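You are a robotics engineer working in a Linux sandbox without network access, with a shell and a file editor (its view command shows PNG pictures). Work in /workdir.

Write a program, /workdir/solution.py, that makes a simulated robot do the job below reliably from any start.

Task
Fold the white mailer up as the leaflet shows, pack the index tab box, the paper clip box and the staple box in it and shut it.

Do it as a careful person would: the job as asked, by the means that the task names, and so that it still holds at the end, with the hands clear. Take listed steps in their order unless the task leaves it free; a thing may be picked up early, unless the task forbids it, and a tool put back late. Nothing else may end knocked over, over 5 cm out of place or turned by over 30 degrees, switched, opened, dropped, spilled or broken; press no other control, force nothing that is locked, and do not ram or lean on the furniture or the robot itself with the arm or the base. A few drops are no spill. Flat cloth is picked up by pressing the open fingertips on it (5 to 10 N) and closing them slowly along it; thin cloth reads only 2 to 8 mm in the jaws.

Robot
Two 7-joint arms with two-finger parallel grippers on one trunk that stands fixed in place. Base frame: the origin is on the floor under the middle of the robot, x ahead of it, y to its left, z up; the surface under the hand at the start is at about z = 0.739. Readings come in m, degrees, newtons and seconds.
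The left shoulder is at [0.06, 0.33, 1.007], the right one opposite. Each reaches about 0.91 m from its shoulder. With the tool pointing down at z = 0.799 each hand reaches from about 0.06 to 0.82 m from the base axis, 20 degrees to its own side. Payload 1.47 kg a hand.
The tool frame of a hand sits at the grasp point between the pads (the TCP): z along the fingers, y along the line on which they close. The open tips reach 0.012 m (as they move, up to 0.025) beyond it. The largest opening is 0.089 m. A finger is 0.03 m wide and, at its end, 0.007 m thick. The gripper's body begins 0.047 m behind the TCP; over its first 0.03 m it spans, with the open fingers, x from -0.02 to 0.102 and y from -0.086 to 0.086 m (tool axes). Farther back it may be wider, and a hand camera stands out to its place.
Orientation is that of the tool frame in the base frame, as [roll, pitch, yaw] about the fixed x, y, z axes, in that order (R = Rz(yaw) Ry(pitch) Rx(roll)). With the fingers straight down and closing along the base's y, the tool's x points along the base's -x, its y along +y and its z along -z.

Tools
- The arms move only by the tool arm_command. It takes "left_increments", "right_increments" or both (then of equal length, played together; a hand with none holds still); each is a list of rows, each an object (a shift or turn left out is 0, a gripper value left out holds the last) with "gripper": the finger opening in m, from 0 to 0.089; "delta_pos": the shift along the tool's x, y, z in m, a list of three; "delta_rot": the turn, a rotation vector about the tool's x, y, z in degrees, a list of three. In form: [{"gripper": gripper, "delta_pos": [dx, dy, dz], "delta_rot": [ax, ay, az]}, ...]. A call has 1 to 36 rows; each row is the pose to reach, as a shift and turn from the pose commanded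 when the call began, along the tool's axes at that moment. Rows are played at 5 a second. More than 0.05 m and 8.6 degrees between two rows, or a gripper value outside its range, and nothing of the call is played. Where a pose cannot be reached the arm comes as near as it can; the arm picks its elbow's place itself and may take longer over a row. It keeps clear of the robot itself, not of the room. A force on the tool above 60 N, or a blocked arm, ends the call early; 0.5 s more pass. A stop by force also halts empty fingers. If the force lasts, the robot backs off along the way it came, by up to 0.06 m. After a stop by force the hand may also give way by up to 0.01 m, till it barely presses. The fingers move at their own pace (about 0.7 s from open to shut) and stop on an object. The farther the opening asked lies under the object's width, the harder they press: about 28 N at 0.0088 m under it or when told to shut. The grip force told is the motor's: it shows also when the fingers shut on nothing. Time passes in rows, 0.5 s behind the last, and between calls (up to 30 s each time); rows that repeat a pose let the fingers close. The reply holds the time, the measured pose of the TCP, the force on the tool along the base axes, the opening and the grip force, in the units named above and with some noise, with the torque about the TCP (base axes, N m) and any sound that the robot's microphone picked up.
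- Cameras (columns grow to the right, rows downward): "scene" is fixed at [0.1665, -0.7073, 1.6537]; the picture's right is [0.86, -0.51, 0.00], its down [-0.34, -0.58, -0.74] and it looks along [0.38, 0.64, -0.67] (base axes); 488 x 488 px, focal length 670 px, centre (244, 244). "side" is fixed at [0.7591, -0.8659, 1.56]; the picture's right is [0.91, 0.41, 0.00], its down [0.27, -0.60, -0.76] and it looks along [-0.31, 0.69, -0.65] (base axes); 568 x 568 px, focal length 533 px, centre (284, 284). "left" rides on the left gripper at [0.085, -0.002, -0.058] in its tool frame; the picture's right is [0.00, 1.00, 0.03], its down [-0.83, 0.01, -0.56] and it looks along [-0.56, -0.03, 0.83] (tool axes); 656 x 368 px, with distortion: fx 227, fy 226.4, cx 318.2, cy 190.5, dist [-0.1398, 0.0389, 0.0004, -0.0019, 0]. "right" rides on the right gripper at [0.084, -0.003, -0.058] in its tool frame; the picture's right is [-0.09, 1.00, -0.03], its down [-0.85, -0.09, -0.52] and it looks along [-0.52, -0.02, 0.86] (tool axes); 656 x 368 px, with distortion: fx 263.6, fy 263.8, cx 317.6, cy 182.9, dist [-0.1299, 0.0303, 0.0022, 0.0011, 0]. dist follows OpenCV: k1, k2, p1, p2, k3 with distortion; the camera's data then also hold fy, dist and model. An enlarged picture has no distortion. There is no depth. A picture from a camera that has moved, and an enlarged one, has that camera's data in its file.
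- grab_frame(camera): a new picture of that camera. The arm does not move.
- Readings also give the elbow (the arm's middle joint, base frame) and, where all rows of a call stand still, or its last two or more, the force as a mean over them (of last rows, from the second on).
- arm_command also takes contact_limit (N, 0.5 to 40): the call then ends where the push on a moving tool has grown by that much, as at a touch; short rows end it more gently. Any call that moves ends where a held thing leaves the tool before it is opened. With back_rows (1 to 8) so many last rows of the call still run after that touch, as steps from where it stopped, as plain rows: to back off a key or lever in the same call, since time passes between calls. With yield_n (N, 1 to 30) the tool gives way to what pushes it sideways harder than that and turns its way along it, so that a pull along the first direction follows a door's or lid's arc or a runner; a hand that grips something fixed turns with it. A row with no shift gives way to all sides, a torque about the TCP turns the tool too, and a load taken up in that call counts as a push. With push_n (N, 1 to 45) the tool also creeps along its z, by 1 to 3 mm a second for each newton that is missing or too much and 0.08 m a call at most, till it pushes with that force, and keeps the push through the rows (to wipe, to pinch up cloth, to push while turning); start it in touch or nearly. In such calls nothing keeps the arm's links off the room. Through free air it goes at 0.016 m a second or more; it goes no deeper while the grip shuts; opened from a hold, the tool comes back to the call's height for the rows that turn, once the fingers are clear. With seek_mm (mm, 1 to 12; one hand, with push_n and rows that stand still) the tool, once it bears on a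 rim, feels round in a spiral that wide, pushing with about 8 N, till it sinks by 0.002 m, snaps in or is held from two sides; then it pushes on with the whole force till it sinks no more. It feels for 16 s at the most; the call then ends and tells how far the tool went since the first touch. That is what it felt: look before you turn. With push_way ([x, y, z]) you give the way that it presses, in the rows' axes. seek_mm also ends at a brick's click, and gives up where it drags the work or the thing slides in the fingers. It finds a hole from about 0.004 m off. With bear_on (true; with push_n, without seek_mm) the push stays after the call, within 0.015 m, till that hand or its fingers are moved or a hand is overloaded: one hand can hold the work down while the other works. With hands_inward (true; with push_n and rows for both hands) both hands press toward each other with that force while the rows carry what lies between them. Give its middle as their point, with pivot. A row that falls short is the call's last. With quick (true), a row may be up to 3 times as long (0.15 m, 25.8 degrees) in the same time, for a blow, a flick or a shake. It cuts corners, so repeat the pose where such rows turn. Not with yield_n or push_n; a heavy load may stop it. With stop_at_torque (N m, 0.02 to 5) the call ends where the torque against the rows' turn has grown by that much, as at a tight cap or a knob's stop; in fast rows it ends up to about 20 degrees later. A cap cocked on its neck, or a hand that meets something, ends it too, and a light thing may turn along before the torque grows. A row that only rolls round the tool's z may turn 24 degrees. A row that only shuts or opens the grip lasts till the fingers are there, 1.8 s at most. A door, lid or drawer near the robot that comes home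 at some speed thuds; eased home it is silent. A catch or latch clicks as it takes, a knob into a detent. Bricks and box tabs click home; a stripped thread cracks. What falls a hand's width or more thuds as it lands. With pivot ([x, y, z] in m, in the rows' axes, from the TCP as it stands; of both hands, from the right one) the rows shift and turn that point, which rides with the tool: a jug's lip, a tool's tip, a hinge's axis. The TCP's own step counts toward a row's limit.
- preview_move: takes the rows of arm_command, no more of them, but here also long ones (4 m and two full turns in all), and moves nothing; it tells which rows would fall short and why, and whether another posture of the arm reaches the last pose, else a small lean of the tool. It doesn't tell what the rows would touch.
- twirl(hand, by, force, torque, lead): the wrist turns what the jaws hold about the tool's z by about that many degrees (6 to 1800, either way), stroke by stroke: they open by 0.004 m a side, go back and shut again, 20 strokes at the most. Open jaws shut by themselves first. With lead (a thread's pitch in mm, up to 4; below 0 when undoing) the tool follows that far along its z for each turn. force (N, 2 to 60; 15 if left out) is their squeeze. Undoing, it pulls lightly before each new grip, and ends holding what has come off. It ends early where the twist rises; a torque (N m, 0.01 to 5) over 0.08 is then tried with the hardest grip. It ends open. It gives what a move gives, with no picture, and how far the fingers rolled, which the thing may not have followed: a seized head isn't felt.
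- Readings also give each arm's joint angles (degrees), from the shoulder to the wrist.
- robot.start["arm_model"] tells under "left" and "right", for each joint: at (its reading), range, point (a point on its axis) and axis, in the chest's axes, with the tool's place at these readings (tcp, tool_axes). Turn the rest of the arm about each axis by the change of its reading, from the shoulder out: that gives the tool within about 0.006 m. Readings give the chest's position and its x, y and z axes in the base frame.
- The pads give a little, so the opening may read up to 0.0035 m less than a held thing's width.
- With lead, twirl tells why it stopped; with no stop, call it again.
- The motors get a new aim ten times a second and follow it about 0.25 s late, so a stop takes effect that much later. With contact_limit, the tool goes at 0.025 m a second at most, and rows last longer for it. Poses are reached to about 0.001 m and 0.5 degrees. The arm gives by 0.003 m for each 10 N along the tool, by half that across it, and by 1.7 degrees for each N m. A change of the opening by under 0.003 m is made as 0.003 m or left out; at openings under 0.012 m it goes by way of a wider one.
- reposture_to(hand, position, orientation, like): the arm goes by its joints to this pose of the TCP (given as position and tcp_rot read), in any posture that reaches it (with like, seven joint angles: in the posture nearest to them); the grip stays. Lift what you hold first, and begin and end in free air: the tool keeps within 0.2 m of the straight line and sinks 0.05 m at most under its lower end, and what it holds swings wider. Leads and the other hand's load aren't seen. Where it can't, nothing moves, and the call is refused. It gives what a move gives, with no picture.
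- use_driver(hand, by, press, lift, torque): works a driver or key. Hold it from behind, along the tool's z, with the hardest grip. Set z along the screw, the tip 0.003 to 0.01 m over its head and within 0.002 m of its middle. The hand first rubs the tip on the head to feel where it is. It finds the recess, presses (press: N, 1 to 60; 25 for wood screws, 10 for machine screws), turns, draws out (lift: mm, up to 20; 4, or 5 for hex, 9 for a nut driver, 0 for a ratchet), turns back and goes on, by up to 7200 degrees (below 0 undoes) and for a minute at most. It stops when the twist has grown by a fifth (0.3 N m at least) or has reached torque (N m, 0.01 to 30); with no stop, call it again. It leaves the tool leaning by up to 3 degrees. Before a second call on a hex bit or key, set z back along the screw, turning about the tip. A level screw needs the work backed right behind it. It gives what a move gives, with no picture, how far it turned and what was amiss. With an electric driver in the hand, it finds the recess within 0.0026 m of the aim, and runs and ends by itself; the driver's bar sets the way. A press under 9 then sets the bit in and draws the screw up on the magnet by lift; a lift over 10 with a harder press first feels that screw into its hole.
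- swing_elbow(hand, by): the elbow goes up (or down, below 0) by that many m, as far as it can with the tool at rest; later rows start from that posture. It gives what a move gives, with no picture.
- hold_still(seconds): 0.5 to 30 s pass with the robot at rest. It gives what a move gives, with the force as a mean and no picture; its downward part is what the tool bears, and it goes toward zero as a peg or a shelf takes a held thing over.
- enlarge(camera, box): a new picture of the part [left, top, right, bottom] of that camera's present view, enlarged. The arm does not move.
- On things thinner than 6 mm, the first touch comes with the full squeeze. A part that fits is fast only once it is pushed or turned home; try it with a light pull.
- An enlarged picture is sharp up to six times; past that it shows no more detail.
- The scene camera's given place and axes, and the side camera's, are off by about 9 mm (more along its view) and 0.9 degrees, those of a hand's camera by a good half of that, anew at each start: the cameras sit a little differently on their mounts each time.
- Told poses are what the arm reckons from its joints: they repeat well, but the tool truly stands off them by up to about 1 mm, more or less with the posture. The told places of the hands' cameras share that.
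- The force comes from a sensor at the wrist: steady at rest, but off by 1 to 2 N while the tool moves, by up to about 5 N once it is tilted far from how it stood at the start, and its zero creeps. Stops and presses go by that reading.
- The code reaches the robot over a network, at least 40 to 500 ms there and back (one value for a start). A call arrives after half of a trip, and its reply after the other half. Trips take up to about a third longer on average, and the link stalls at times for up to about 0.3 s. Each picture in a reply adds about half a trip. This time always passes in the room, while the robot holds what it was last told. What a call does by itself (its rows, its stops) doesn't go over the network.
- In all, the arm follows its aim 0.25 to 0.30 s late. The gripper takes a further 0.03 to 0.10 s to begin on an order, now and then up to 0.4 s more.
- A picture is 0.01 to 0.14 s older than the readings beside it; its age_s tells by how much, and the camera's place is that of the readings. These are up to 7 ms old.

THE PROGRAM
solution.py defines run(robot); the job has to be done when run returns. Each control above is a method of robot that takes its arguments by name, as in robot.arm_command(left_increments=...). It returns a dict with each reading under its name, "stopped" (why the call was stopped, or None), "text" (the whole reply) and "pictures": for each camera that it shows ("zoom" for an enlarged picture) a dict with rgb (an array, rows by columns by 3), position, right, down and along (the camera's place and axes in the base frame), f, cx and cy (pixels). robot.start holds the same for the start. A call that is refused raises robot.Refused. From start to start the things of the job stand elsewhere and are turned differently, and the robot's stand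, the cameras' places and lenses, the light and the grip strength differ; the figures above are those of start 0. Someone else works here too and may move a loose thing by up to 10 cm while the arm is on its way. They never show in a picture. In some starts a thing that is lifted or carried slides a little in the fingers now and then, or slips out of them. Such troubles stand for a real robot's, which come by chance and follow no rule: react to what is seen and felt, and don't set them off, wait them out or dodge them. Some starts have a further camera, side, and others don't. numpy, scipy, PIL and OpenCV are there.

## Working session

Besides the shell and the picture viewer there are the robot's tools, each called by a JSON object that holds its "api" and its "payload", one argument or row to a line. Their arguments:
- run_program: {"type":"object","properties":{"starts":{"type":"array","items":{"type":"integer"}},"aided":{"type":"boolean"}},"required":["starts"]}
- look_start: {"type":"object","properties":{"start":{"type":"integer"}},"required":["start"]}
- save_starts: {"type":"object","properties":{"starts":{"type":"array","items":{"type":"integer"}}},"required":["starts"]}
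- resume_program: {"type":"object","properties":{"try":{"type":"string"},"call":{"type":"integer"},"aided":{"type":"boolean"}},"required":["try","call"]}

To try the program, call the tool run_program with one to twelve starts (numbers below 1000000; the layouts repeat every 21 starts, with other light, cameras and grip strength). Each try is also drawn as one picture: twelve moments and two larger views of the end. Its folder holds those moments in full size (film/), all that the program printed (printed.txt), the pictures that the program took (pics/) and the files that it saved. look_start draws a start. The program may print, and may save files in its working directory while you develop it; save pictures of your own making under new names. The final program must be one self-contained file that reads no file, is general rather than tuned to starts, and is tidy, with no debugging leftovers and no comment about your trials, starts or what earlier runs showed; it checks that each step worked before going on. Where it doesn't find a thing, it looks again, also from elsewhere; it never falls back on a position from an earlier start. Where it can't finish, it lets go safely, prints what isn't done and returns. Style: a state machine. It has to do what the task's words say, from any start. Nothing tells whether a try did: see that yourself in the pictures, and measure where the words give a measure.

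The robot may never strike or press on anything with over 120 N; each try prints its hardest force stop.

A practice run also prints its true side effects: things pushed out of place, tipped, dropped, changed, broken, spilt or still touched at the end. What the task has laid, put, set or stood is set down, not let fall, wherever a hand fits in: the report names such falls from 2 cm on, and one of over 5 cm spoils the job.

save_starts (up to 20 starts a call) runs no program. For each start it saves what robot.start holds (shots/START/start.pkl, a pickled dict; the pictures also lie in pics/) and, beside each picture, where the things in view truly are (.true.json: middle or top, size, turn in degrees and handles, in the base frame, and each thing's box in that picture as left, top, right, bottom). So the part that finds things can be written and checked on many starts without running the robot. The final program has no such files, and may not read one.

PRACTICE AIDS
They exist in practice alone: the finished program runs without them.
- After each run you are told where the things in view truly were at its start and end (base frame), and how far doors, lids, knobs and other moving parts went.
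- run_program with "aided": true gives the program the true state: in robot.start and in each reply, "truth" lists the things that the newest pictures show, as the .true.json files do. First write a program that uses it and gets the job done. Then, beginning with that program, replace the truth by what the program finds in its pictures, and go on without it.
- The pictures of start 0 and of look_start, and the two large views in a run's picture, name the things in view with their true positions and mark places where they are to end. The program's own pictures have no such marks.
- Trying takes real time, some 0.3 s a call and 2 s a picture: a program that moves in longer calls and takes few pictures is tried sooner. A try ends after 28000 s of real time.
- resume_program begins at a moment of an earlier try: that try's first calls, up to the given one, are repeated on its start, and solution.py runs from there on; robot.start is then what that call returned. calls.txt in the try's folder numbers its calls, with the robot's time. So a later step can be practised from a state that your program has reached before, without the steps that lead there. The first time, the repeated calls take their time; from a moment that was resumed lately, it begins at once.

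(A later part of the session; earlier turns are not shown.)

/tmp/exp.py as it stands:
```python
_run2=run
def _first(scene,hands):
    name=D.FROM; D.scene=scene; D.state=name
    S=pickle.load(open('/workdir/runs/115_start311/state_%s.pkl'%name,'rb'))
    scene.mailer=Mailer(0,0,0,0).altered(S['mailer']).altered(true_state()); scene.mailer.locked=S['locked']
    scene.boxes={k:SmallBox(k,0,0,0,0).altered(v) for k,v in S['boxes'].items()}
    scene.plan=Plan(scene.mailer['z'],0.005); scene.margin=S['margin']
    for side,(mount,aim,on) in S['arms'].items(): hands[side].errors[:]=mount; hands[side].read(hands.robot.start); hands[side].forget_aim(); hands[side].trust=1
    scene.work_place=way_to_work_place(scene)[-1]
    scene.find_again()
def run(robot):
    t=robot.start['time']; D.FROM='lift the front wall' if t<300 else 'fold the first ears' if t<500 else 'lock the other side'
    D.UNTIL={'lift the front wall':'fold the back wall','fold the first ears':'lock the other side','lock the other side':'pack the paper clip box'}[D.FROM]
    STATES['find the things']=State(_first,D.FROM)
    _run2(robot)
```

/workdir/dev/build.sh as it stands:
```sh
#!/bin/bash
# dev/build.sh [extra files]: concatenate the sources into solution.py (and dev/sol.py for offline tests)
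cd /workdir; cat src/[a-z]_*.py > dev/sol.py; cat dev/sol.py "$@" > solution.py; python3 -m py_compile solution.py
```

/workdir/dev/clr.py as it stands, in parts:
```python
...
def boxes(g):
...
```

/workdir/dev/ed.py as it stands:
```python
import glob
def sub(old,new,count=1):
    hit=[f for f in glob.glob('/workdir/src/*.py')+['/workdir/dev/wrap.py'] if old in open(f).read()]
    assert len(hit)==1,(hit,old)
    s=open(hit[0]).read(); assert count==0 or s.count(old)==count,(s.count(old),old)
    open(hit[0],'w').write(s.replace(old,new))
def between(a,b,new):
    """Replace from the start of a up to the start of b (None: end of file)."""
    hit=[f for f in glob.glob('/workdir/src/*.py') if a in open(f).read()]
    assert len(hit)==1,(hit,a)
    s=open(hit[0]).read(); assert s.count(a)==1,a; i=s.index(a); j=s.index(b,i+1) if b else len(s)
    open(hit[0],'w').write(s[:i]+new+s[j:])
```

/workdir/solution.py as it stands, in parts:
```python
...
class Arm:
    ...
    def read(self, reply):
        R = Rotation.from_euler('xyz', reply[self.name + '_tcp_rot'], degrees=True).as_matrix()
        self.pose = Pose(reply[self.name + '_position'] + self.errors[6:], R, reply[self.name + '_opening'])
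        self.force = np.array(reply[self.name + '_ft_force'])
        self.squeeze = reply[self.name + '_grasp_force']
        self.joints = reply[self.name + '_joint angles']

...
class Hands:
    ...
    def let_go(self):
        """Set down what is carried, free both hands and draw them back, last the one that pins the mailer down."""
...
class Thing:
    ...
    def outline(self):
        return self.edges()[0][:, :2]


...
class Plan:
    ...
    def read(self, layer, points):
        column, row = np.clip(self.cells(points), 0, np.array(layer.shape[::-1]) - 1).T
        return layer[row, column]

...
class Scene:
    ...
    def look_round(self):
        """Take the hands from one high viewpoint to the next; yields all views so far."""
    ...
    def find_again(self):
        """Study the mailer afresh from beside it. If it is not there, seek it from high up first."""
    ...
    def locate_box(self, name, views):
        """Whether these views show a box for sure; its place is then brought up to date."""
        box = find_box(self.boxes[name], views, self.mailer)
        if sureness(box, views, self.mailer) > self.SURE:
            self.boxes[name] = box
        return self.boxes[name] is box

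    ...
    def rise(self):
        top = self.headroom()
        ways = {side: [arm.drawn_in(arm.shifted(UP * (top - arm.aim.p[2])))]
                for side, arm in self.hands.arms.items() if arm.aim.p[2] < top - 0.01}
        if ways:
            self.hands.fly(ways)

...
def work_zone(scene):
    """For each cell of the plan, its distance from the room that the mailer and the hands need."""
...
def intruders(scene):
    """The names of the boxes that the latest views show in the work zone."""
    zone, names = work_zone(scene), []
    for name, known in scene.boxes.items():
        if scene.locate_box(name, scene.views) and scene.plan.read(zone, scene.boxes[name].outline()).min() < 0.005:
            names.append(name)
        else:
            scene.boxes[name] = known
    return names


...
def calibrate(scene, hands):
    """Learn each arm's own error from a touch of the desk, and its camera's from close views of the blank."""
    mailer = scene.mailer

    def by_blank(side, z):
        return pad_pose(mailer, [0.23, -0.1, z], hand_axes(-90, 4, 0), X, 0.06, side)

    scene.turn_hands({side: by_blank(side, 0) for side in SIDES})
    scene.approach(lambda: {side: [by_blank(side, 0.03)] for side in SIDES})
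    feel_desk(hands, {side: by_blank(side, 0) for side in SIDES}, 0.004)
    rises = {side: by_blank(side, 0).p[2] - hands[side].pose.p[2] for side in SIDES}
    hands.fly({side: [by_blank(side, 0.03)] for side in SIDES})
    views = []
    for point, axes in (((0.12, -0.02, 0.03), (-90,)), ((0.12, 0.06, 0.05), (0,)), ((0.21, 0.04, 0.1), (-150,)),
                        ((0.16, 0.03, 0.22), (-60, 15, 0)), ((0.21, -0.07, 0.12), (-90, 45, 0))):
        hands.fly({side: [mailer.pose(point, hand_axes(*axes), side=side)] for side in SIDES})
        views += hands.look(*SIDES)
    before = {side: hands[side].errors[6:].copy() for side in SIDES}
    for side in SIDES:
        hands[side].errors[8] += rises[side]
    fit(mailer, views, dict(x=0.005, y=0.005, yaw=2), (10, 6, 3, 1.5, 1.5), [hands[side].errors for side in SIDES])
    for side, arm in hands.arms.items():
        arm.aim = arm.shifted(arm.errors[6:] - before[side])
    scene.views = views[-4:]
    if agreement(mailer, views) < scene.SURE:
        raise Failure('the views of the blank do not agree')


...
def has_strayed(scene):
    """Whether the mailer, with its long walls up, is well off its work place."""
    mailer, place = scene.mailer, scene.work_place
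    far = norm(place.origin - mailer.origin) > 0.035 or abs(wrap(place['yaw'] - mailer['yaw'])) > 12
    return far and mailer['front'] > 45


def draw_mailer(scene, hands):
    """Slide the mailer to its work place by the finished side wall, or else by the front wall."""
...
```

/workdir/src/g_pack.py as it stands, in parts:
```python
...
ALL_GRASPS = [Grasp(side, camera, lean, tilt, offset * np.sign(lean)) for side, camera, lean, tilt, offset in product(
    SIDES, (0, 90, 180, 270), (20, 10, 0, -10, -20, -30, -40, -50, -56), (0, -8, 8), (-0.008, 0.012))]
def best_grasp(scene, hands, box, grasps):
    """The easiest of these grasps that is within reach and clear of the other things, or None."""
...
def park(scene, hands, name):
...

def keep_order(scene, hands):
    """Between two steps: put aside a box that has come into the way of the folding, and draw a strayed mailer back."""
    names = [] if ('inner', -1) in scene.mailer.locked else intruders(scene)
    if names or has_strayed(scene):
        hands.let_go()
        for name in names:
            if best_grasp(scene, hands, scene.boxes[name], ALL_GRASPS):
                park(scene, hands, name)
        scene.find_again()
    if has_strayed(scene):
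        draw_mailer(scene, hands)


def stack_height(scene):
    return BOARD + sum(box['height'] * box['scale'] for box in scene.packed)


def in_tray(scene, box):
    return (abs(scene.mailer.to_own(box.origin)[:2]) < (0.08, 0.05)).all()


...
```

```bash
cd /workdir; for r in 118 119; do grep -vE "pick_up|feel_desk|unwind|turn_hands| rise " runs/${r}_start311/log.txt | cut -c1-180 | head -26; echo; done
```

```text
== find the things call 0 t=237
#7 t=245 study L(209.6 -70.0 120.0) F(0 0 0) R(-210.4 -69.9 120.1) F(0 -0 -0)  |
  look0 0.94 err(-0.4 -0.1 0.1) 
  box0 index True 0.94 427 -181 738 err(-1.3 2.7) -1.9 size -1.1 -0.4 -1.0
  box0 paper True 0.73 576 344 738 err(0.5 0.6) -1.0 size -1.3 -0.5 0.0
#10 t=260 let_go R(-258.9 -70.3 198.6) F(-0 0 -0)  |
#11 t=264 let_go L(258.7 -70.4 199.3) F(-0 0 -0)  |
#12 t=266 reach_for L(434.4 133.5 237.3) F(0 -0 0)  |
#15 t=272 reach_for R(-168.2 109.8 60.0) F(-0 -1 -0) o73.7  |
  box1 index True 0.95 426 -185 738 err(-1.6 -0.7) 0.0 size 0.5 0.5 -1.0
#17 t=274 reach_for R(-171.6 110.1 31.3) F(-1 -0 -0) o73.7  |
#18 t=276 reach_for R(-171.5 109.7 9.1) F(-0 -0 -0) o73.7  |
  box2 index True 0.93 426 -184 738 err(-1.5 -0.5) 0.0 size 0.3 0.4 -1.0
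#36 t=305 park R(-275.0 179.7 39.9) F(-0 -0 -1) o52.3/3  | ind(362 -290 782 y168 t0)
#37 t=306 set_down R(-274.8 179.4 12.0) F(-0 -0 -1) o52.3/2  | ind(362 -290 754 y168 t0)
#38 t=309 set_down R(-274.8 179.3 4.5) F(-0 -0 -0) o51.9/2 stopped in row 8 (right hand): TOUCH | ind(362 -290 747 y168 t0)
#39 t=311 set_down R(-275.3 180.1 6.3) F(-0 -0 0) o62.8  |
#40 t=312 park R(-274.9 180.9 66.4) F(-0 -0 0) o62.8  |
  box3 index True 0.96 361 -291 738 err(-1.2 -0.8) -0.3 size 0.1 0.3 -1.0
#48 t=324 study L(209.3 -69.5 120.9) F(0 0 0) R(-209.1 -70.7 120.3) F(0 0 -1)  |
  look4 0.94 err(-0.7 -0.2 0.1) tuck=6/0
== lift the front wall call 50 t=324 -9.5 -1.8 7.6 0.2 -0.2 0.3 0.1 0.8 -0.4 | -2.3 3.4 1.2 0.1 0.0 0.3 -0.1 -0.8 -0.8 |
#57 t=344 approach L(-0.7 29.5 26.3) F(0 -0 0) R(-40.6 -95.6 82.0) F(-0 -1 -0) o60.1  |
  look5 0.94 err(-0.2 0.8 -0.0) tuck=5/0
#60 t=346 hold_down L(-0.2 29.5 6.1) F(0 0 0)  |
#61 t=348 bear_down L(0.0 30.2 4.2) F(-2 0 40)  |

== find the things call 0 t=442
#7 t=453 study L(210.5 -69.6 121.3) F(-0 0 -0) R(-181.7 47.2 120.9) F(-0 -1 -1)  | fe-=90
  look0 0.82 err(0.2 0.2 -0.1) 
  box0 paper True 0.93 591 339 738 err(15.5 -3.7) -90.0 size -2.8 -1.5 0.0
#10 t=468 let_go R(-231.1 46.7 200.3) F(0 -0 -1)  |
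#11 t=473 let_go L(259.8 -69.0 199.5) F(0 -0 0)  |
#18 t=485 study L(210.3 -69.6 120.5) F(0 0 -0) R(-181.3 47.1 121.0) F(-0 0 -0)  |
  look1 0.83 err(0.3 0.1 -0.1) 
#21 t=496 approach L(40.5 -71.3 88.6) F(0 -0 -0) o34.7 R(-180.9 47.1 119.6) F(-0 -0 -0)  |
  look2 0.82 err(0.3 0.2 -0.1) 
#24 t=500 draw_mailer L(40.3 -62.4 39.1) F(0 0 0) o2.7/25  |
#25 t=504 draw_mailer L(40.1 -72.3 88.9) F(0 0 -0) o34.7 R(-209.6 -69.6 119.5) F(-0 -0 -0)  | x=530 y=-11 yaw=90 back=84 ind(420 -122 747 y142 t0)
#26 t=507 draw_mailer L(209.8 -69.8 120.8) F(0 0 -0)  |
  look3 0.86 err(-0.5 0.1 0.3) 
== fold the first ears call 28 t=507
#29 t=511 approach L(146.9 -1.2 27.7) F(-0 0 -0)  |
  look4 0.85 err(-0.2 -0.6 0.3) 
#32 t=515 hold_down L(145.7 -0.1 6.3) F(-0 -0 0)  |
#33 t=517 bear_down L(146.2 0.1 5.9) F(-2 2 43)  |
#34 t=519 hold_side_panel R(-209.4 -70.2 120.1) F(-0 0 -0)  |
#35 t=521 approach R(-145.2 96.1 19.7) F(-0 -0 -0)  |
  look5 0.79 err(-0.1 0.4 0.3) fe-=95/90
#38 t=526 fold_ears R(-85.9 17.5 19.4) F(-4 3 9)  | x=563 y=-3 yaw=102 back=98 ind(469 -80 747 y149 t0)
  look6 0.65 err(1.1 -5.8 -0.6) w+=6/1 fe-=94/90 be-=118/1
#41 t=534 fold_ears R(-54.4 33.6 16.9) F(-2 -1 11)  | x=588 y=6 yaw=111 w-=2 back=116 be-=2 ind(490 -66 747 y164 t0)
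#42 t=537 fold_ears R(-129.5 0.8 64.8) F(0 0 -0)  | x=599 y=8 yaw=114
```

```bash
cd /workdir && cat > /tmp/e.py <<'EOF'
from ed import *
s=open('/workdir/src/g_pack.py').read()
i,j=s.index('def keep_order('),s.index('def stack_height(')
s=s[:i]+'''def keep_order(scene, hands):
    """Between two steps: put aside a box that has come into the way of the folding, and draw a strayed mailer back."""
    folding = ('inner', -1) not in scene.mailer.locked
    names = intruders(scene) if folding else set()
    if not names and not has_strayed(scene):
        return
    hands.let_go()
    if folding:
        scene.rise()
        for _ in scene.look_round():
            names |= intruders(scene)
    for name in sorted(names):
        if best_grasp(scene, hands, scene.boxes[name], ALL_GRASPS):
            park(scene, hands, name)
    scene.find_again()
    if has_strayed(scene):
        draw_mailer(scene, hands)


'''+s[j:]
open('/workdir/src/g_pack.py','w').write(s)
sub('''    zone, names = work_zone(scene), []
    for name, known in scene.boxes.items():
        if scene.locate_box(name, scene.views) and scene.plan.read(zone, scene.boxes[name].outline()).min() < 0.005:
            names.append(name)
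''','''    zone, views, names = work_zone(scene), scene.views[-4:], set()
    for name, known in scene.boxes.items():
        if scene.locate_box(name, views) and scene.plan.read(zone, scene.boxes[name].outline()).min() < 0.005:
            names.add(name)
''')
sub("    scene.views = views[-4:]\n","    scene.views = views\n")
EOF
dev/py /tmp/e.py; dev/build.sh; awk 'length>120' solution.py; sed -i "s/'fold the first ears':'lock the other side'/'fold the first ears':'fold the other ears'/" /tmp/exp.py; dev/build.sh dev/wrap.py /tmp/exp.py
```

```text
(no output)
```

{"api": "resume_program", "payload": {
  "try": "114_start311",
  "call": 251,
  "aided": true
}}

```text
start 311: the program ran to its end; ended at 632 s after 96 calls; force stops 0; side effects: starter box right side is still touched; starter box right roll is still touched; picture: runs/120_start311/film.png
truly, at the start (base frame, m): white mailer middle [0.504, -0.1, 0.74], turned 166.0 degrees; index tab box middle [0.686, -0.351, 0.747], turned -90.0 degrees; white mailer inside top [0.503, -0.104, 0.741], turned 166.0 degrees; paper clip box middle [0.576, 0.343, 0.747], turned -55.0 degrees; staple box middle [0.801, -0.145, 0.746], turned 131.0 degrees; white mailer left lid wing middle [0.567, -0.292, 0.74], turned to 0.0 degrees (shut 90.0, open 0.0); white mailer lid middle [0.464, -0.267, 0.74], turned to -0.0 degrees (shut 90.0, open 0.0); white mailer left back ear middle [0.595, -0.21, 0.74], turned to 0.0 degrees (shut 90.0, open 0.0); white mailer back wall middle [0.484, -0.185, 0.74], turned to -0.0 degrees (shut 90.0, open 0.0); white mailer tuck flap middle [0.445, -0.346, 0.74], turned to -0.0 degrees (shut 90.0, open 0.0); white mailer right front ear middle [0.414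, 0.009, 0.74], turned to -0.0 degrees (shut 90.0, open 0.0); white mailer left outer wall middle [0.627, -0.13, 0.74], turned to -0.0 degrees (shut 90.0, open 0.0); white mailer front wall middle [0.525, -0.017, 0.74], turned to 0.0 degrees (shut 90.0, open 0.0); white mailer right lid wing middle [0.361, -0.242, 0.74], turned to 0.0 degrees (shut 90.0, open 0.0); white mailer left wall top middle [0.662, -0.139, 0.74], turned to 0.0 degrees (shut 90.0, open 0.0); white mailer right back ear middle [0.374, -0.156, 0.74], turned to 0.0 degrees (shut 90.0, open 0.0)
truly, at the end (base frame, m): white mailer middle [0.532, -0.009, 0.74], turned 90.0 degrees; index tab box middle [0.37, -0.299, 0.747], turned 131.0 degrees; white mailer inside top [0.528, -0.009, 0.741], turned 90.0 degrees; paper clip box middle [0.576, 0.343, 0.747], turned -55.0 degrees; staple box middle [0.68, -0.5, 0.746], turned 102.0 degrees; white mailer right wall top middle [0.531, 0.152, 0.74], turned to 0.5 degrees (shut 90.0, open 0.0); white mailer right inner wall middle [0.531, 0.188, 0.74], turned to 0.0 degrees (shut 90.0, open 0.0); white mailer right outer wall middle [0.531, 0.117, 0.74], turned to -0.1 degrees (shut 90.0, open 0.0); white mailer right front ear middle [0.594, 0.104, 0.77], turned to -5.8 degrees (shut 90.0, open 0.0); white mailer right back ear middle [0.466, 0.104, 0.769], turned to -8.0 degrees (shut 90.0, open 0.0); white mailer right lid wing middle [0.454, 0.096, 0.855], turned to 1.3 degrees (shut 90.0, open 0.0); white mailer left inner wall middle [0.533, -0.207, 0.741], turned to 0.3 degrees (shut 90.0, open 0.0); white mailer left wall top middle [0.533, -0.171, 0.74], turned to 0.5 degrees (shut 90.0, open 0.0); white mailer left front ear middle [0.569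, -0.099, 0.775], turned to 89.9 degrees (shut 90.0, open 0.0); white mailer front wall middle [0.593, -0.009, 0.771], turned to 77.8 degrees (shut 90.0, open 0.0); white mailer back wall middle [0.47, -0.01, 0.771], turned to 75.2 degrees (shut 90.0, open 0.0)
truly, parts that move: white mailer left lid wing turns from 90 (shut) to 0 (open) degrees: 0 at the start, -0.1 to 0 on the way, -0.1 at the end; white mailer lid turns from 90 (shut) to 0 (open) degrees: -0 at the start, -0 to 6.4 on the way, 6.4 at the end; white mailer left back ear turns from 90 (shut) to 0 (open) degrees: 0 at the start, -1.3 to 170.3 on the way, 88.8 at the end; white mailer back wall turns from 90 (shut) to 0 (open) degrees: -0 at the start, -0 to 85.9 on the way, 75.2 at the end; white mailer tuck flap turns from 90 (shut) to 0 (open) degrees: -0 at the start, -0 to -0 on the way, 0 at the end; white mailer right front ear turns from 90 (shut) to 0 (open) degrees: -0 at the start, -5.9 to -0 on the way, -5.8 at the end; white mailer left outer wall turns from 90 (shut) to 0 (open) degrees: -0 at the start, -0 to 0.1 on the way, 0.1 at the end; white mailer front wall turns from 90 (shut) to 0 (open) degrees: 0 at the start, 0 to 78.9 on the way, 77.8 at the end
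```

```bash
cd /workdir && d=$(ls -d runs/1*_start311 | tail -1); echo $d; grep -vE "pick_up|feel_desk|unwind|turn_hands| rise " $d/log.txt | cut -c1-170 | head -48
```

```text
runs/120_start311
== find the things call 0 t=442
#7 t=453 study L(209.9 -69.2 119.5) F(0 0 0) R(-180.4 47.0 121.3) F(-0 -0 -0)  | fe-=90
  look0 0.82 err(0.2 0.2 -0.1) 
  box0 paper True 0.92 576 343 738 err(-0.1 0.0) -0.3 size -1.4 -0.6 0.0
#10 t=468 let_go R(-230.4 47.1 199.9) F(-0 -0 -0)  |
#11 t=472 let_go L(259.3 -69.1 199.0) F(0 0 -0)  |
  box1 index True 0.96 501 -121 738 err(-0.8 0.3) 0.8 size -1.0 -0.4 -1.0
  box1 paper True 0.94 576 344 738 err(0.3 0.9) 0.2 size -1.8 -0.8 0.0
  box1 stapl True 0.98 679 -502 738 err(-1.3 -1.7) -0.4 size -4.6 -2.4 0.0
#19 t=488 look_round L(189.1 -54.5 268.1) F(-0 0 0) R(-173.5 136.7 269.4) F(-0 -0 -1)  |
  box2 index True 0.96 501 -120 738 err(-1.1 1.2) 0.7 size -3.1 -1.5 -1.0
  box2 paper True 0.95 576 344 738 err(0.4 0.6) 0.2 size -1.6 -0.7 0.0
  box2 stapl True 0.98 679 -502 738 err(-1.3 -1.7) -0.4 size -4.6 -2.4 0.0
#22 t=497 look_round L(262.9 -91.1 264.4) F(-0 0 -0) R(-244.1 178.4 265.0) F(0 -0 -0)  |
  box3 index True 0.96 501 -120 738 err(-0.7 1.1) 0.9 size -1.9 -0.9 -1.0
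  box3 paper True 0.95 577 344 738 err(0.5 0.5) -0.1 size -1.8 -0.8 0.0
#25 t=505 look_round L(164.8 -26.1 237.5) F(0 -0 0) R(-135.8 133.0 237.9) F(-1 -1 -1)  |
  box4 index True 0.96 501 -121 738 err(-0.8 0.2) 0.3 size -0.7 -0.2 -1.0
  box4 paper True 0.95 576 344 738 err(-0.1 1.0) 0.1 size -2.4 -1.3 0.0
  box4 stapl True 0.98 678 -501 738 err(-2.1 -1.4) 1.2 size -1.2 -0.4 0.0
#28 t=512 look_round L(150.0 -118.0 327.1) F(0 0 -0) R(-204.2 69.4 327.0) F(-0 -0 -0)  |
  box5 index True 0.96 501 -121 738 err(-1.0 -0.2) 0.4 size -0.0 0.2 -1.0
  box5 paper True 0.95 576 344 738 err(-0.2 0.6) 0.2 size -2.3 -1.2 0.0
  box5 stapl True 0.98 678 -501 738 err(-2.2 -1.4) 1.2 size -1.2 -0.4 0.0
#31 t=520 look_round L(472.4 -54.5 290.5) F(-0 -0 -0) R(-331.8 371.5 291.0) F(0 -0 -1)  |
  box6 index True 0.94 501 -121 738 err(-0.9 -0.1) -0.0 size -0.9 -0.3 -1.0
  box6 paper True 0.93 575 343 738 err(-0.5 -0.1) -0.0 size -1.3 -0.5 0.0
  box6 stapl True 0.97 679 -501 738 err(-1.3 -1.4) 3.0 size -1.4 -0.5 0.0
#34 t=527 reach_for L(465.0 6.2 238.1) F(0 0 -0)  |
#37 t=532 reach_for R(-69.9 151.5 60.0) F(-1 -1 -0) o73.3  |
  box7 index True 0.96 501 -122 738 err(-1.2 -1.0) 0.3 size -0.3 0.1 -1.0
#39 t=535 reach_for R(-71.2 154.0 31.1) F(-0 0 -0) o73.3  |
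#40 t=537 reach_for R(-70.6 153.7 9.4) F(-1 -0 -0) o73.3  |
  box8 index True 0.95 500 -122 738 err(-1.7 -0.7) 0.3 size -0.1 0.2 -1.0
#57 t=564 park R(-166.3 353.7 38.8) F(-0 0 -1) o52.3/3  | ind(370 -300 781 y132 t0)
#58 t=566 set_down R(-166.3 352.9 10.9) F(-1 -1 -1) o52.3/2  | ind(370 -299 753 y132 t0)
#59 t=568 set_down R(-166.3 352.8 4.4) F(-1 -0 -1) o51.9/2 stopped in row 7 (right hand): TOUCH | ind(370 -299 747 y131 t0)
#60 t=569 set_down R(-166.3 352.8 6.5) F(-1 -1 -1) o62.8  |
#61 t=570 park R(-166.2 352.9 66.8) F(-0 0 -0) o62.8  |
  box9 index True 0.97 369 -300 738 err(-0.7 -0.8) 0.5 size -0.2 0.1 -1.0
#69 t=585 study L(210.6 -70.0 119.8) F(0 0 0) R(-181.8 46.4 120.2) F(-0 -0 -1)  |
  look10 0.82 err(0.2 0.5 -0.1) 
#72 t=597 approach L(41.1 -72.1 87.8) F(0 0 -0) o34.7 R(-179.6 45.6 119.1) F(-1 -0 -1)  |
  look11 0.82 err(0.4 0.2 -0.1) 
#75 t=600 draw_mailer L(40.3 -61.7 39.1) F(0 0 0) o2.7/25  |
#76 t=603 draw_mailer L(40.2 -71.5 87.7) F(-0 0 -1) o34.7 R(-209.6 -70.0 120.1) F(-0 0 -0)  | x=532 y=-10 yaw=90 back=84
#77 t=606 draw_mailer L(209.4 -69.8 120.2) F(-0 0 0)  |
  look12 0.87 err(-0.6 0.4 0.1) 
```

```bash
cd /workdir && dev/build.sh && cp solution.py bak/solution_121.py && rm -rf bak/src_121 && cp -r src bak/src_121 && python3 -m pyflakes solution.py 2>/dev/null; grep -c "DEV WRAPPER" solution.py; wc -l solution.py
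```

```text
0
2002 solution.py
```

{"api": "run_program", "payload": {
  "starts": [321,322,323,324,325,326,327,328,329,330,331,332]
}}

```text
start 321: the program ran to its end; ended at 950 s after 542 calls; force stops 0; side effects: none; picture: runs/121_start321/film.png
truly, at the start (base frame, m): white mailer middle [0.647, -0.03, 0.738], turned 45.0 degrees; index tab box middle [0.669, 0.376, 0.745], turned 28.0 degrees; white mailer inside top [0.644, -0.027, 0.74], turned 45.0 degrees; paper clip box middle [0.615, -0.296, 0.745], turned 93.0 degrees; staple box middle [0.747, -0.183, 0.745], turned 16.0 degrees; white mailer tuck flap middle [0.467, 0.148, 0.738], turned to -0.0 degrees (shut 90.0, open 0.0); white mailer lid middle [0.525, 0.091, 0.738], turned to -0.0 degrees (shut 90.0, open 0.0); white mailer right lid wing middle [0.6, 0.166, 0.738], turned to 0.0 degrees (shut 90.0, open 0.0); white mailer left lid wing middle [0.45, 0.016, 0.738], turned to 0.0 degrees (shut 90.0, open 0.0); white mailer left inner wall middle [0.508, -0.17, 0.738], turned to 0.0 degrees (shut 90.0, open 0.0); white mailer left wall top middle [0.532, -0.145, 0.738], turned to 0.0 degrees (shut 90.0, open 0.0); white mailer back wall middle [0.585, 0.031, 0.738], turned to -0.0 degrees (shut 90.0, open 0.0); white mailer left outer wall middle [0.558, -0.119, 0.738], turned to -0.0 degrees (shut 90.0, open 0.0); white mailer left back ear middle [0.506, -0.051, 0.738], turned to 0.0 degrees (shut 90.0, open 0.0); white mailer right back ear middle [0.667, 0.111, 0.738], turned to 0.0 degrees (shut 90.0, open 0.0); white mailer left front ear middle [0.627, -0.171, 0.738], turned to -0.0 degrees (shut 90.0, open 0.0)
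truly, at the end (base frame, m): white mailer middle [0.432, 0.0, 0.738], turned 90.0 degrees; index tab box middle [0.427, -0.001, 0.748], turned 0.0 degrees; white mailer inside top [0.428, 0.0, 0.74], turned 90.0 degrees; paper clip box middle [0.426, 0.0, 0.764], turned 0.0 degrees; staple box middle [0.426, -0.001, 0.78], turned 0.0 degrees; white mailer left wall top middle [0.431, -0.091, 0.803], turned to 93.4 degrees (shut 90.0, open 0.0); white mailer right wall top middle [0.432, 0.09, 0.803], turned to 93.0 degrees (shut 90.0, open 0.0); white mailer left front ear middle [0.461, -0.091, 0.77], turned to 89.5 degrees (shut 90.0, open 0.0); white mailer right front ear middle [0.463, 0.09, 0.77], turned to 89.5 degrees (shut 90.0, open 0.0); white mailer left outer wall middle [0.431, -0.094, 0.771], turned to 89.6 degrees (shut 90.0, open 0.0); white mailer right outer wall middle [0.432, 0.093, 0.771], turned to 89.6 degrees (shut 90.0, open 0.0); white mailer left inner wall middle [0.431, -0.087, 0.771], turned to 86.0 degrees (shut 90.0, open 0.0); white mailer left lid wing middle [0.43, -0.083, 0.777], turned to 89.0 degrees (shut 90.0, open 0.0); white mailer right inner wall middle [0.432, 0.086, 0.771], turned to 86.3 degrees (shut 90.0, open 0.0); white mailer right lid wing middle [0.431, 0.082, 0.777], turned to 89.1 degrees (shut 90.0, open 0.0); white mailer left back ear middle [0.401, -0.09, 0.769], turned to 89.5 degrees (shut 90.0, open 0.0)
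truly, parts that move: white mailer tuck flap turns from 90 (shut) to 0 (open) degrees: -0 at the start, -1.7 to 106 on the way, 88.2 at the end; white mailer lid turns from 90 (shut) to 0 (open) degrees: -0 at the start, -8.6 to 91.4 on the way, 91.4 at the end; white mailer right lid wing turns from 90 (shut) to 0 (open) degrees: 0 at the start, -0.6 to 96.7 on the way, 89.1 at the end; white mailer left lid wing turns from 90 (shut) to 0 (open) degrees: 0 at the start, 0 to 97.7 on the way, 89 at the end; white mailer left inner wall turns from 90 (shut) to 0 (open) degrees: 0 at the start, 0 to 108.3 on the way, 86 at the end; white mailer left wall top turns from 90 (shut) to 0 (open) degrees: 0 at the start, 0 to 98.9 on the way, 93.4 at the end; white mailer back wall turns from 90 (shut) to 0 (open) degrees: -0 at the start, -0 to 142.9 on the way, 91.2 at the end; white mailer left outer wall turns from 90 (shut) to 0 (open) degrees: -0 at the start, -0.1 to 90.5 on the way, 89.6 at the end
The mailer is folded, packed and shut.

start 322: the program ran to its end; ended at 859 s after 578 calls; force stops 0; side effects: none; picture: runs/121_start322/film.png
truly, at the start (base frame, m): white mailer middle [0.493, -0.097, 0.738], turned 2.0 degrees; index tab box middle [0.63, -0.316, 0.745], turned -8.0 degrees; white mailer inside top [0.493, -0.093, 0.74], turned 2.0 degrees; paper clip box middle [0.85, -0.167, 0.745], turned -2.0 degrees; staple box middle [0.713, 0.242, 0.745], turned -103.0 degrees; white mailer left front ear middle [0.382, -0.186, 0.738], turned to -0.0 degrees (shut 90.0, open 0.0); white mailer front wall middle [0.496, -0.183, 0.738], turned to 0.0 degrees (shut 90.0, open 0.0); white mailer lid middle [0.487, 0.074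, 0.738], turned to -0.0 degrees (shut 90.0, open 0.0); white mailer tuck flap middle [0.485, 0.155, 0.738], turned to -0.0 degrees (shut 90.0, open 0.0); white mailer left lid wing middle [0.381, 0.071, 0.738], turned to 0.0 degrees (shut 90.0, open 0.0); white mailer left outer wall middle [0.367, -0.101, 0.738], turned to -0.0 degrees (shut 90.0, open 0.0); white mailer left wall top middle [0.331, -0.103, 0.738], turned to 0.0 degrees (shut 90.0, open 0.0); white mailer back wall middle [0.49, -0.011, 0.738], turned to -0.0 degrees (shut 90.0, open 0.0); white mailer left inner wall middle [0.296, -0.104, 0.738], turned to 0.0 degrees (shut 90.0, open 0.0); white mailer left back ear middle [0.376, -0.016, 0.738], turned to 0.0 degrees (shut 90.0, open 0.0); white mailer right lid wing middle [0.593, 0.078, 0.738], turned to 0.0 degrees (shut 90.0, open 0.0)
truly, at the end (base frame, m): white mailer middle [0.444, -0.002, 0.738], turned 90.0 degrees; index tab box middle [0.439, -0.003, 0.748], turned 0.0 degrees; white mailer inside top [0.44, -0.002, 0.74], turned 90.0 degrees; paper clip box middle [0.438, -0.002, 0.764], turned -1.0 degrees; staple box middle [0.441, -0.002, 0.78], turned 179.0 degrees; white mailer left wall top middle [0.443, -0.092, 0.803], turned to 93.7 degrees (shut 90.0, open 0.0); white mailer right wall top middle [0.445, 0.088, 0.803], turned to 92.9 degrees (shut 90.0, open 0.0); white mailer left front ear middle [0.474, -0.092, 0.77], turned to 89.5 degrees (shut 90.0, open 0.0); white mailer right front ear middle [0.475, 0.088, 0.77], turned to 89.5 degrees (shut 90.0, open 0.0); white mailer left outer wall middle [0.443, -0.095, 0.771], turned to 89.6 degrees (shut 90.0, open 0.0); white mailer right outer wall middle [0.445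, 0.092, 0.771], turned to 89.6 degrees (shut 90.0, open 0.0); white mailer left inner wall middle [0.443, -0.088, 0.771], turned to 85.6 degrees (shut 90.0, open 0.0); white mailer left lid wing middle [0.442, -0.084, 0.777], turned to 89.0 degrees (shut 90.0, open 0.0); white mailer right inner wall middle [0.445, 0.085, 0.771], turned to 86.5 degrees (shut 90.0, open 0.0); white mailer right lid wing middle [0.443, 0.081, 0.777], turned to 89.1 degrees (shut 90.0, open 0.0); white mailer left back ear middle [0.414, -0.092, 0.769], turned to 89.5 degrees (shut 90.0, open 0.0)
truly, parts that move: white mailer left front ear turns from 90 (shut) to 0 (open) degrees: -0 at the start, -19.3 to 172 on the way, 89.5 at the end; white mailer front wall turns from 90 (shut) to 0 (open) degrees: 0 at the start, 0 to 145.1 on the way, 89.2 at the end; white mailer lid turns from 90 (shut) to 0 (open) degrees: -0 at the start, -8.3 to 91.4 on the way, 91.4 at the end; white mailer tuck flap turns from 90 (shut) to 0 (open) degrees: -0 at the start, -2 to 111.4 on the way, 88.2 at the end; white mailer left lid wing turns from 90 (shut) to 0 (open) degrees: 0 at the start, -0.1 to 97.3 on the way, 89 at the end; white mailer left outer wall turns from 90 (shut) to 0 (open) degrees: -0 at the start, -0.1 to 90.5 on the way, 89.6 at the end; white mailer left wall top turns from 90 (shut) to 0 (open) degrees: 0 at the start, 0 to 99.1 on the way, 93.7 at the end; white mailer back wall turns from 90 (shut) to 0 (open) degrees: -0 at the start, -0 to 143.8 on the way, 91.2 at the end
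The mailer is folded, packed and shut.

start 323: the program ran to its end; ended at 1091 s after 659 calls; force stops 0; side effects: none; picture: runs/121_start323/film.png
truly, at the start (base frame, m): white mailer middle [0.546, -0.181, 0.748], turned 82.0 degrees; index tab box middle [0.637, 0.094, 0.754], turned -111.0 degrees; white mailer inside top [0.543, -0.18, 0.749], turned 82.0 degrees; paper clip box middle [0.684, -0.465, 0.756], turned -133.0 degrees; staple box middle [0.59, -0.49, 0.755], turned 149.0 degrees; white mailer right back ear middle [0.478, -0.056, 0.748], turned to 0.0 degrees (shut 90.0, open 0.0); white mailer right lid wing middle [0.391, -0.052, 0.748], turned to 0.0 degrees (shut 90.0, open 0.0); white mailer right wall top middle [0.569, -0.02, 0.748], turned to 0.0 degrees (shut 90.0, open 0.0); white mailer right outer wall middle [0.564, -0.056, 0.748], turned to -0.0 degrees (shut 90.0, open 0.0); white mailer right inner wall middle [0.574, 0.015, 0.748], turned to 0.0 degrees (shut 90.0, open 0.0); white mailer left back ear middle [0.446, -0.281, 0.748], turned to 0.0 degrees (shut 90.0, open 0.0); white mailer back wall middle [0.461, -0.169, 0.748], turned to -0.0 degrees (shut 90.0, open 0.0); white mailer left lid wing middle [0.362, -0.262, 0.748], turned to 0.0 degrees (shut 90.0, open 0.0); white mailer lid middle [0.377, -0.157, 0.748], turned to -0.0 degrees (shut 90.0, open 0.0); white mailer left wall top middle [0.524, -0.341, 0.748], turned to 0.0 degrees (shut 90.0, open 0.0); white mailer left inner wall middle [0.519, -0.376, 0.748], turned to 0.0 degrees (shut 90.0, open 0.0)
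truly, at the end (base frame, m): white mailer middle [0.435, 0.0, 0.748], turned 89.0 degrees; index tab box middle [0.435, 0.0, 0.757], turned -1.0 degrees; white mailer inside top [0.431, 0.0, 0.749], turned 89.0 degrees; paper clip box middle [0.434, 0.002, 0.774], turned 180.0 degrees; white mailer left wall top middle [0.434, -0.09, 0.813], turned to 94.3 degrees (shut 90.0, open 0.0); white mailer right wall top middle [0.437, 0.09, 0.813], turned to 92.3 degrees (shut 90.0, open 0.0); white mailer left front ear middle [0.464, -0.091, 0.779], turned to 89.5 degrees (shut 90.0, open 0.0); white mailer right front ear middle [0.467, 0.089, 0.779], turned to 89.5 degrees (shut 90.0, open 0.0); white mailer left outer wall middle [0.434, -0.094, 0.781], turned to 89.6 degrees (shut 90.0, open 0.0); white mailer right outer wall middle [0.437, 0.093, 0.781], turned to 89.6 degrees (shut 90.0, open 0.0); white mailer left inner wall middle [0.434, -0.087, 0.781], turned to 85.1 degrees (shut 90.0, open 0.0); white mailer left lid wing middle [0.432, -0.083, 0.787], turned to 89.0 degrees (shut 90.0, open 0.0); white mailer right inner wall middle [0.437, 0.086, 0.781], turned to 87.0 degrees (shut 90.0, open 0.0); white mailer right lid wing middle [0.435, 0.082, 0.787], turned to 89.1 degrees (shut 90.0, open 0.0); white mailer left back ear middle [0.404, -0.09, 0.779], turned to 89.5 degrees (shut 90.0, open 0.0); white mailer right back ear middle [0.407, 0.09, 0.779], turned to 89.5 degrees (shut 90.0, open 0.0)
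truly, parts that move: white mailer right back ear turns from 90 (shut) to 0 (open) degrees: 0 at the start, -19.8 to 172 on the way, 89.5 at the end; white mailer right lid wing turns from 90 (shut) to 0 (open) degrees: 0 at the start, 0 to 97.1 on the way, 89.1 at the end; white mailer right wall top turns from 90 (shut) to 0 (open) degrees: 0 at the start, 0 to 98.9 on the way, 92.3 at the end; white mailer right outer wall turns from 90 (shut) to 0 (open) degrees: -0 at the start, -0.1 to 90.5 on the way, 89.6 at the end; white mailer right inner wall turns from 90 (shut) to 0 (open) degrees: 0 at the start, 0 to 109.2 on the way, 87 at the end; white mailer left back ear turns from 90 (shut) to 0 (open) degrees: 0 at the start, -19.8 to 170.9 on the way, 89.5 at the end; white mailer back wall turns from 90 (shut) to 0 (open) degrees: -0 at the start, -0 to 145 on the way, 91.2 at the end; white mailer left lid wing turns from 90 (shut) to 0 (open) degrees: 0 at the start, 0 to 97.3 on the way, 89 at the end
Could not pack the index tab box: the jaws did not get round the index tab box.
Could not pack the index tab box: the jaws did not get round the index tab box.
The mailer is folded, packed and shut.

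start 324: the program ran to its end; ended at 876 s after 517 calls; force stops 0; side effects: none; picture: runs/121_start324/film.png
truly, at the start (base frame, m): white mailer middle [0.578, -0.143, 0.743], turned 47.0 degrees; index tab box middle [0.784, -0.352, 0.749], turned -36.0 degrees; white mailer inside top [0.575, -0.141, 0.744], turned 47.0 degrees; paper clip box middle [0.814, -0.194, 0.75], turned 1.0 degrees; staple box middle [0.688, 0.257, 0.749], turned 69.0 degrees; white mailer left inner wall middle [0.443, -0.287, 0.743], turned to 0.0 degrees (shut 90.0, open 0.0); white mailer left wall top middle [0.467, -0.261, 0.743], turned to 0.0 degrees (shut 90.0, open 0.0); white mailer left outer wall middle [0.492, -0.235, 0.743], turned to -0.0 degrees (shut 90.0, open 0.0); white mailer left front ear middle [0.562, -0.285, 0.743], turned to -0.0 degrees (shut 90.0, open 0.0); white mailer left back ear middle [0.438, -0.168, 0.743], turned to 0.0 degrees (shut 90.0, open 0.0); white mailer right lid wing middle [0.525, 0.051, 0.743], turned to 0.0 degrees (shut 90.0, open 0.0); white mailer tuck flap middle [0.394, 0.03, 0.743], turned to -0.0 degrees (shut 90.0, open 0.0); white mailer lid middle [0.453, -0.026, 0.743], turned to -0.0 degrees (shut 90.0, open 0.0); white mailer right back ear middle [0.594, -0.002, 0.743], turned to 0.0 degrees (shut 90.0, open 0.0); white mailer left lid wing middle [0.38, -0.103, 0.743], turned to 0.0 degrees (shut 90.0, open 0.0); white mailer front wall middle [0.641, -0.203, 0.743], turned to 0.0 degrees (shut 90.0, open 0.0)
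truly, at the end (base frame, m): white mailer middle [0.438, 0.0, 0.743], turned 89.0 degrees; white mailer inside top [0.434, 0.0, 0.744], turned 89.0 degrees; paper clip box middle [0.435, 0.0, 0.77], turned -1.0 degrees; staple box middle [0.436, 0.001, 0.787], turned -1.0 degrees; white mailer left wall top middle [0.437, -0.09, 0.807], turned to 94.0 degrees (shut 90.0, open 0.0); white mailer right wall top middle [0.44, 0.091, 0.807], turned to 92.5 degrees (shut 90.0, open 0.0); white mailer left front ear middle [0.467, -0.09, 0.774], turned to 89.6 degrees (shut 90.0, open 0.0); white mailer right front ear middle [0.47, 0.09, 0.774], turned to 89.5 degrees (shut 90.0, open 0.0); white mailer left outer wall middle [0.437, -0.093, 0.775], turned to 89.6 degrees (shut 90.0, open 0.0); white mailer right outer wall middle [0.44, 0.094, 0.775], turned to 89.6 degrees (shut 90.0, open 0.0); white mailer left inner wall middle [0.437, -0.086, 0.775], turned to 85.5 degrees (shut 90.0, open 0.0); white mailer left lid wing middle [0.436, -0.082, 0.781], turned to 88.9 degrees (shut 90.0, open 0.0); white mailer right inner wall middle [0.44, 0.087, 0.775], turned to 86.9 degrees (shut 90.0, open 0.0); white mailer right lid wing middle [0.438, 0.083, 0.781], turned to 89.1 degrees (shut 90.0, open 0.0); white mailer left back ear middle [0.407, -0.089, 0.773], turned to 89.5 degrees (shut 90.0, open 0.0); white mailer right back ear middle [0.41, 0.091, 0.773], turned to 89.5 degrees (shut 90.0, open 0.0)
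truly, parts that move: white mailer left inner wall turns from 90 (shut) to 0 (open) degrees: 0 at the start, 0 to 107.3 on the way, 85.5 at the end; white mailer left wall top turns from 90 (shut) to 0 (open) degrees: 0 at the start, 0 to 99.2 on the way, 94 at the end; white mailer left outer wall turns from 90 (shut) to 0 (open) degrees: -0 at the start, -0.1 to 90.5 on the way, 89.6 at the end; white mailer left front ear turns from 90 (shut) to 0 (open) degrees: -0 at the start, -17 to 172 on the way, 89.6 at the end; white mailer left back ear turns from 90 (shut) to 0 (open) degrees: 0 at the start, -19.5 to 170 on the way, 89.5 at the end; white mailer right lid wing turns from 90 (shut) to 0 (open) degrees: 0 at the start, 0 to 98.2 on the way, 89.1 at the end; white mailer tuck flap turns from 90 (shut) to 0 (open) degrees: -0 at the start, -1.7 to 111.4 on the way, 88.2 at the end; white mailer lid turns from 90 (shut) to 0 (open) degrees: -0 at the start, -8.6 to 91.4 on the way, 91.4 at the end
The mailer is folded, packed and shut.

start 325: the program ran to its end; ended at 836 s after 570 calls; force stops 0; side effects: none; picture: runs/121_start325/film.png
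truly, at the start (base frame, m): white mailer middle [0.519, 0.037, 0.746], turned 1.0 degrees; index tab box middle [0.798, -0.237, 0.753], turned -95.0 degrees; white mailer inside top [0.519, 0.041, 0.748], turned 1.0 degrees; paper clip box middle [0.622, 0.343, 0.754], turned 101.0 degrees; staple box middle [0.659, -0.111, 0.753], turned 19.0 degrees; large slotted disc middle [0.4, -0.656, 0.763], turned -64.0 degrees; peg board middle [0.551, -0.629, 0.767], turned -64.0 degrees; white mailer left lid wing middle [0.408, 0.205, 0.746], turned to 0.0 degrees (shut 90.0, open 0.0); white mailer left back ear middle [0.403, 0.119, 0.746], turned to 0.0 degrees (shut 90.0, open 0.0); white mailer lid middle [0.514, 0.208, 0.746], turned to -0.0 degrees (shut 90.0, open 0.0); white mailer back wall middle [0.516, 0.123, 0.746], turned to -0.0 degrees (shut 90.0, open 0.0); white mailer tuck flap middle [0.512, 0.289, 0.746], turned to -0.0 degrees (shut 90.0, open 0.0); white mailer left outer wall middle [0.393, 0.033, 0.746], turned to -0.0 degrees (shut 90.0, open 0.0); stamp stand foot middle [0.507, -0.885, 0.81], turned -88.0 degrees; white mailer left wall top middle [0.357, 0.032, 0.746], turned to 0.0 degrees (shut 90.0, open 0.0); white mailer left inner wall middle [0.322, 0.032, 0.746], turned to 0.0 degrees (shut 90.0, open 0.0)
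truly, at the end (base frame, m): white mailer middle [0.444, -0.001, 0.746], turned 89.0 degrees; index tab box middle [0.438, -0.001, 0.756], turned 179.0 degrees; white mailer inside top [0.44, -0.001, 0.748], turned 89.0 degrees; paper clip box middle [0.441, -0.001, 0.773], turned 180.0 degrees; staple box middle [0.443, 0.0, 0.789], turned 0.0 degrees; white mailer left wall top middle [0.443, -0.091, 0.811], turned to 93.8 degrees (shut 90.0, open 0.0); white mailer right wall top middle [0.444, 0.089, 0.811], turned to 92.7 degrees (shut 90.0, open 0.0); white mailer left front ear middle [0.473, -0.091, 0.778], turned to 89.5 degrees (shut 90.0, open 0.0); white mailer right front ear middle [0.475, 0.089, 0.778], turned to 89.5 degrees (shut 90.0, open 0.0); white mailer left outer wall middle [0.443, -0.095, 0.779], turned to 89.6 degrees (shut 90.0, open 0.0); white mailer right outer wall middle [0.444, 0.093, 0.779], turned to 89.6 degrees (shut 90.0, open 0.0); white mailer left inner wall middle [0.443, -0.087, 0.779], turned to 85.6 degrees (shut 90.0, open 0.0); white mailer left lid wing middle [0.441, -0.083, 0.785], turned to 89.0 degrees (shut 90.0, open 0.0); white mailer right inner wall middle [0.444, 0.085, 0.779], turned to 86.7 degrees (shut 90.0, open 0.0); white mailer right lid wing middle [0.443, 0.081, 0.785], turned to 89.1 degrees (shut 90.0, open 0.0); white mailer left back ear middle [0.413, -0.091, 0.777], turned to 89.5 degrees (shut 90.0, open 0.0)
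truly, parts that move: white mailer left lid wing turns from 90 (shut) to 0 (open) degrees: 0 at the start, 0 to 97.3 on the way, 89 at the end; white mailer left back ear turns from 90 (shut) to 0 (open) degrees: 0 at the start, -18.8 to 171.7 on the way, 89.5 at the end; white mailer lid turns from 90 (shut) to 0 (open) degrees: -0 at the start, -8.7 to 91.4 on the way, 91.4 at the end; white mailer back wall turns from 90 (shut) to 0 (open) degrees: -0 at the start, -0 to 144.5 on the way, 91.2 at the end; white mailer tuck flap turns from 90 (shut) to 0 (open) degrees: -0 at the start, -2.2 to 109.6 on the way, 88.2 at the end; white mailer left outer wall turns from 90 (shut) to 0 (open) degrees: -0 at the start, -0.1 to 90.4 on the way, 89.6 at the end; white mailer left wall top turns from 90 (shut) to 0 (open) degrees: 0 at the start, 0 to 99.4 on the way, 93.8 at the end; white mailer left inner wall turns from 90 (shut) to 0 (open) degrees: 0 at the start, 0 to 109.7 on the way, 85.6 at the end
The mailer is folded, packed and shut.

start 326: the program ran to its end; ended at 874 s after 565 calls; force stops 0; side effects: none; picture: runs/121_start326/film.png
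truly, at the start (base frame, m): white mailer middle [0.624, 0.21, 0.739], turned 63.0 degrees; index tab box middle [0.808, 0.156, 0.745], turned 106.0 degrees; white mailer inside top [0.62, 0.212, 0.74], turned 63.0 degrees; paper clip box middle [0.517, -0.146, 0.746], turned -44.0 degrees; staple box middle [0.758, 0.005, 0.745], turned -167.0 degrees; white mailer left inner wall middle [0.533, 0.035, 0.739], turned to 0.0 degrees (shut 90.0, open 0.0); white mailer left wall top middle [0.549, 0.066, 0.739], turned to 0.0 degrees (shut 90.0, open 0.0); white mailer tuck flap middle [0.399, 0.326, 0.739], turned to -0.0 degrees (shut 90.0, open 0.0); white mailer lid middle [0.472, 0.289, 0.739], turned to -0.0 degrees (shut 90.0, open 0.0); white mailer left lid wing middle [0.423, 0.195, 0.739], turned to 0.0 degrees (shut 90.0, open 0.0); white mailer left outer wall middle [0.566, 0.098, 0.739], turned to -0.0 degrees (shut 90.0, open 0.0); white mailer left back ear middle [0.496, 0.148, 0.739], turned to 0.0 degrees (shut 90.0, open 0.0); white mailer left front ear middle [0.647, 0.07, 0.739], turned to -0.0 degrees (shut 90.0, open 0.0); white mailer right lid wing middle [0.52, 0.383, 0.739], turned to 0.0 degrees (shut 90.0, open 0.0); white mailer back wall middle [0.547, 0.25, 0.739], turned to -0.0 degrees (shut 90.0, open 0.0); white mailer right back ear middle [0.601, 0.35, 0.739], turned to 0.0 degrees (shut 90.0, open 0.0)
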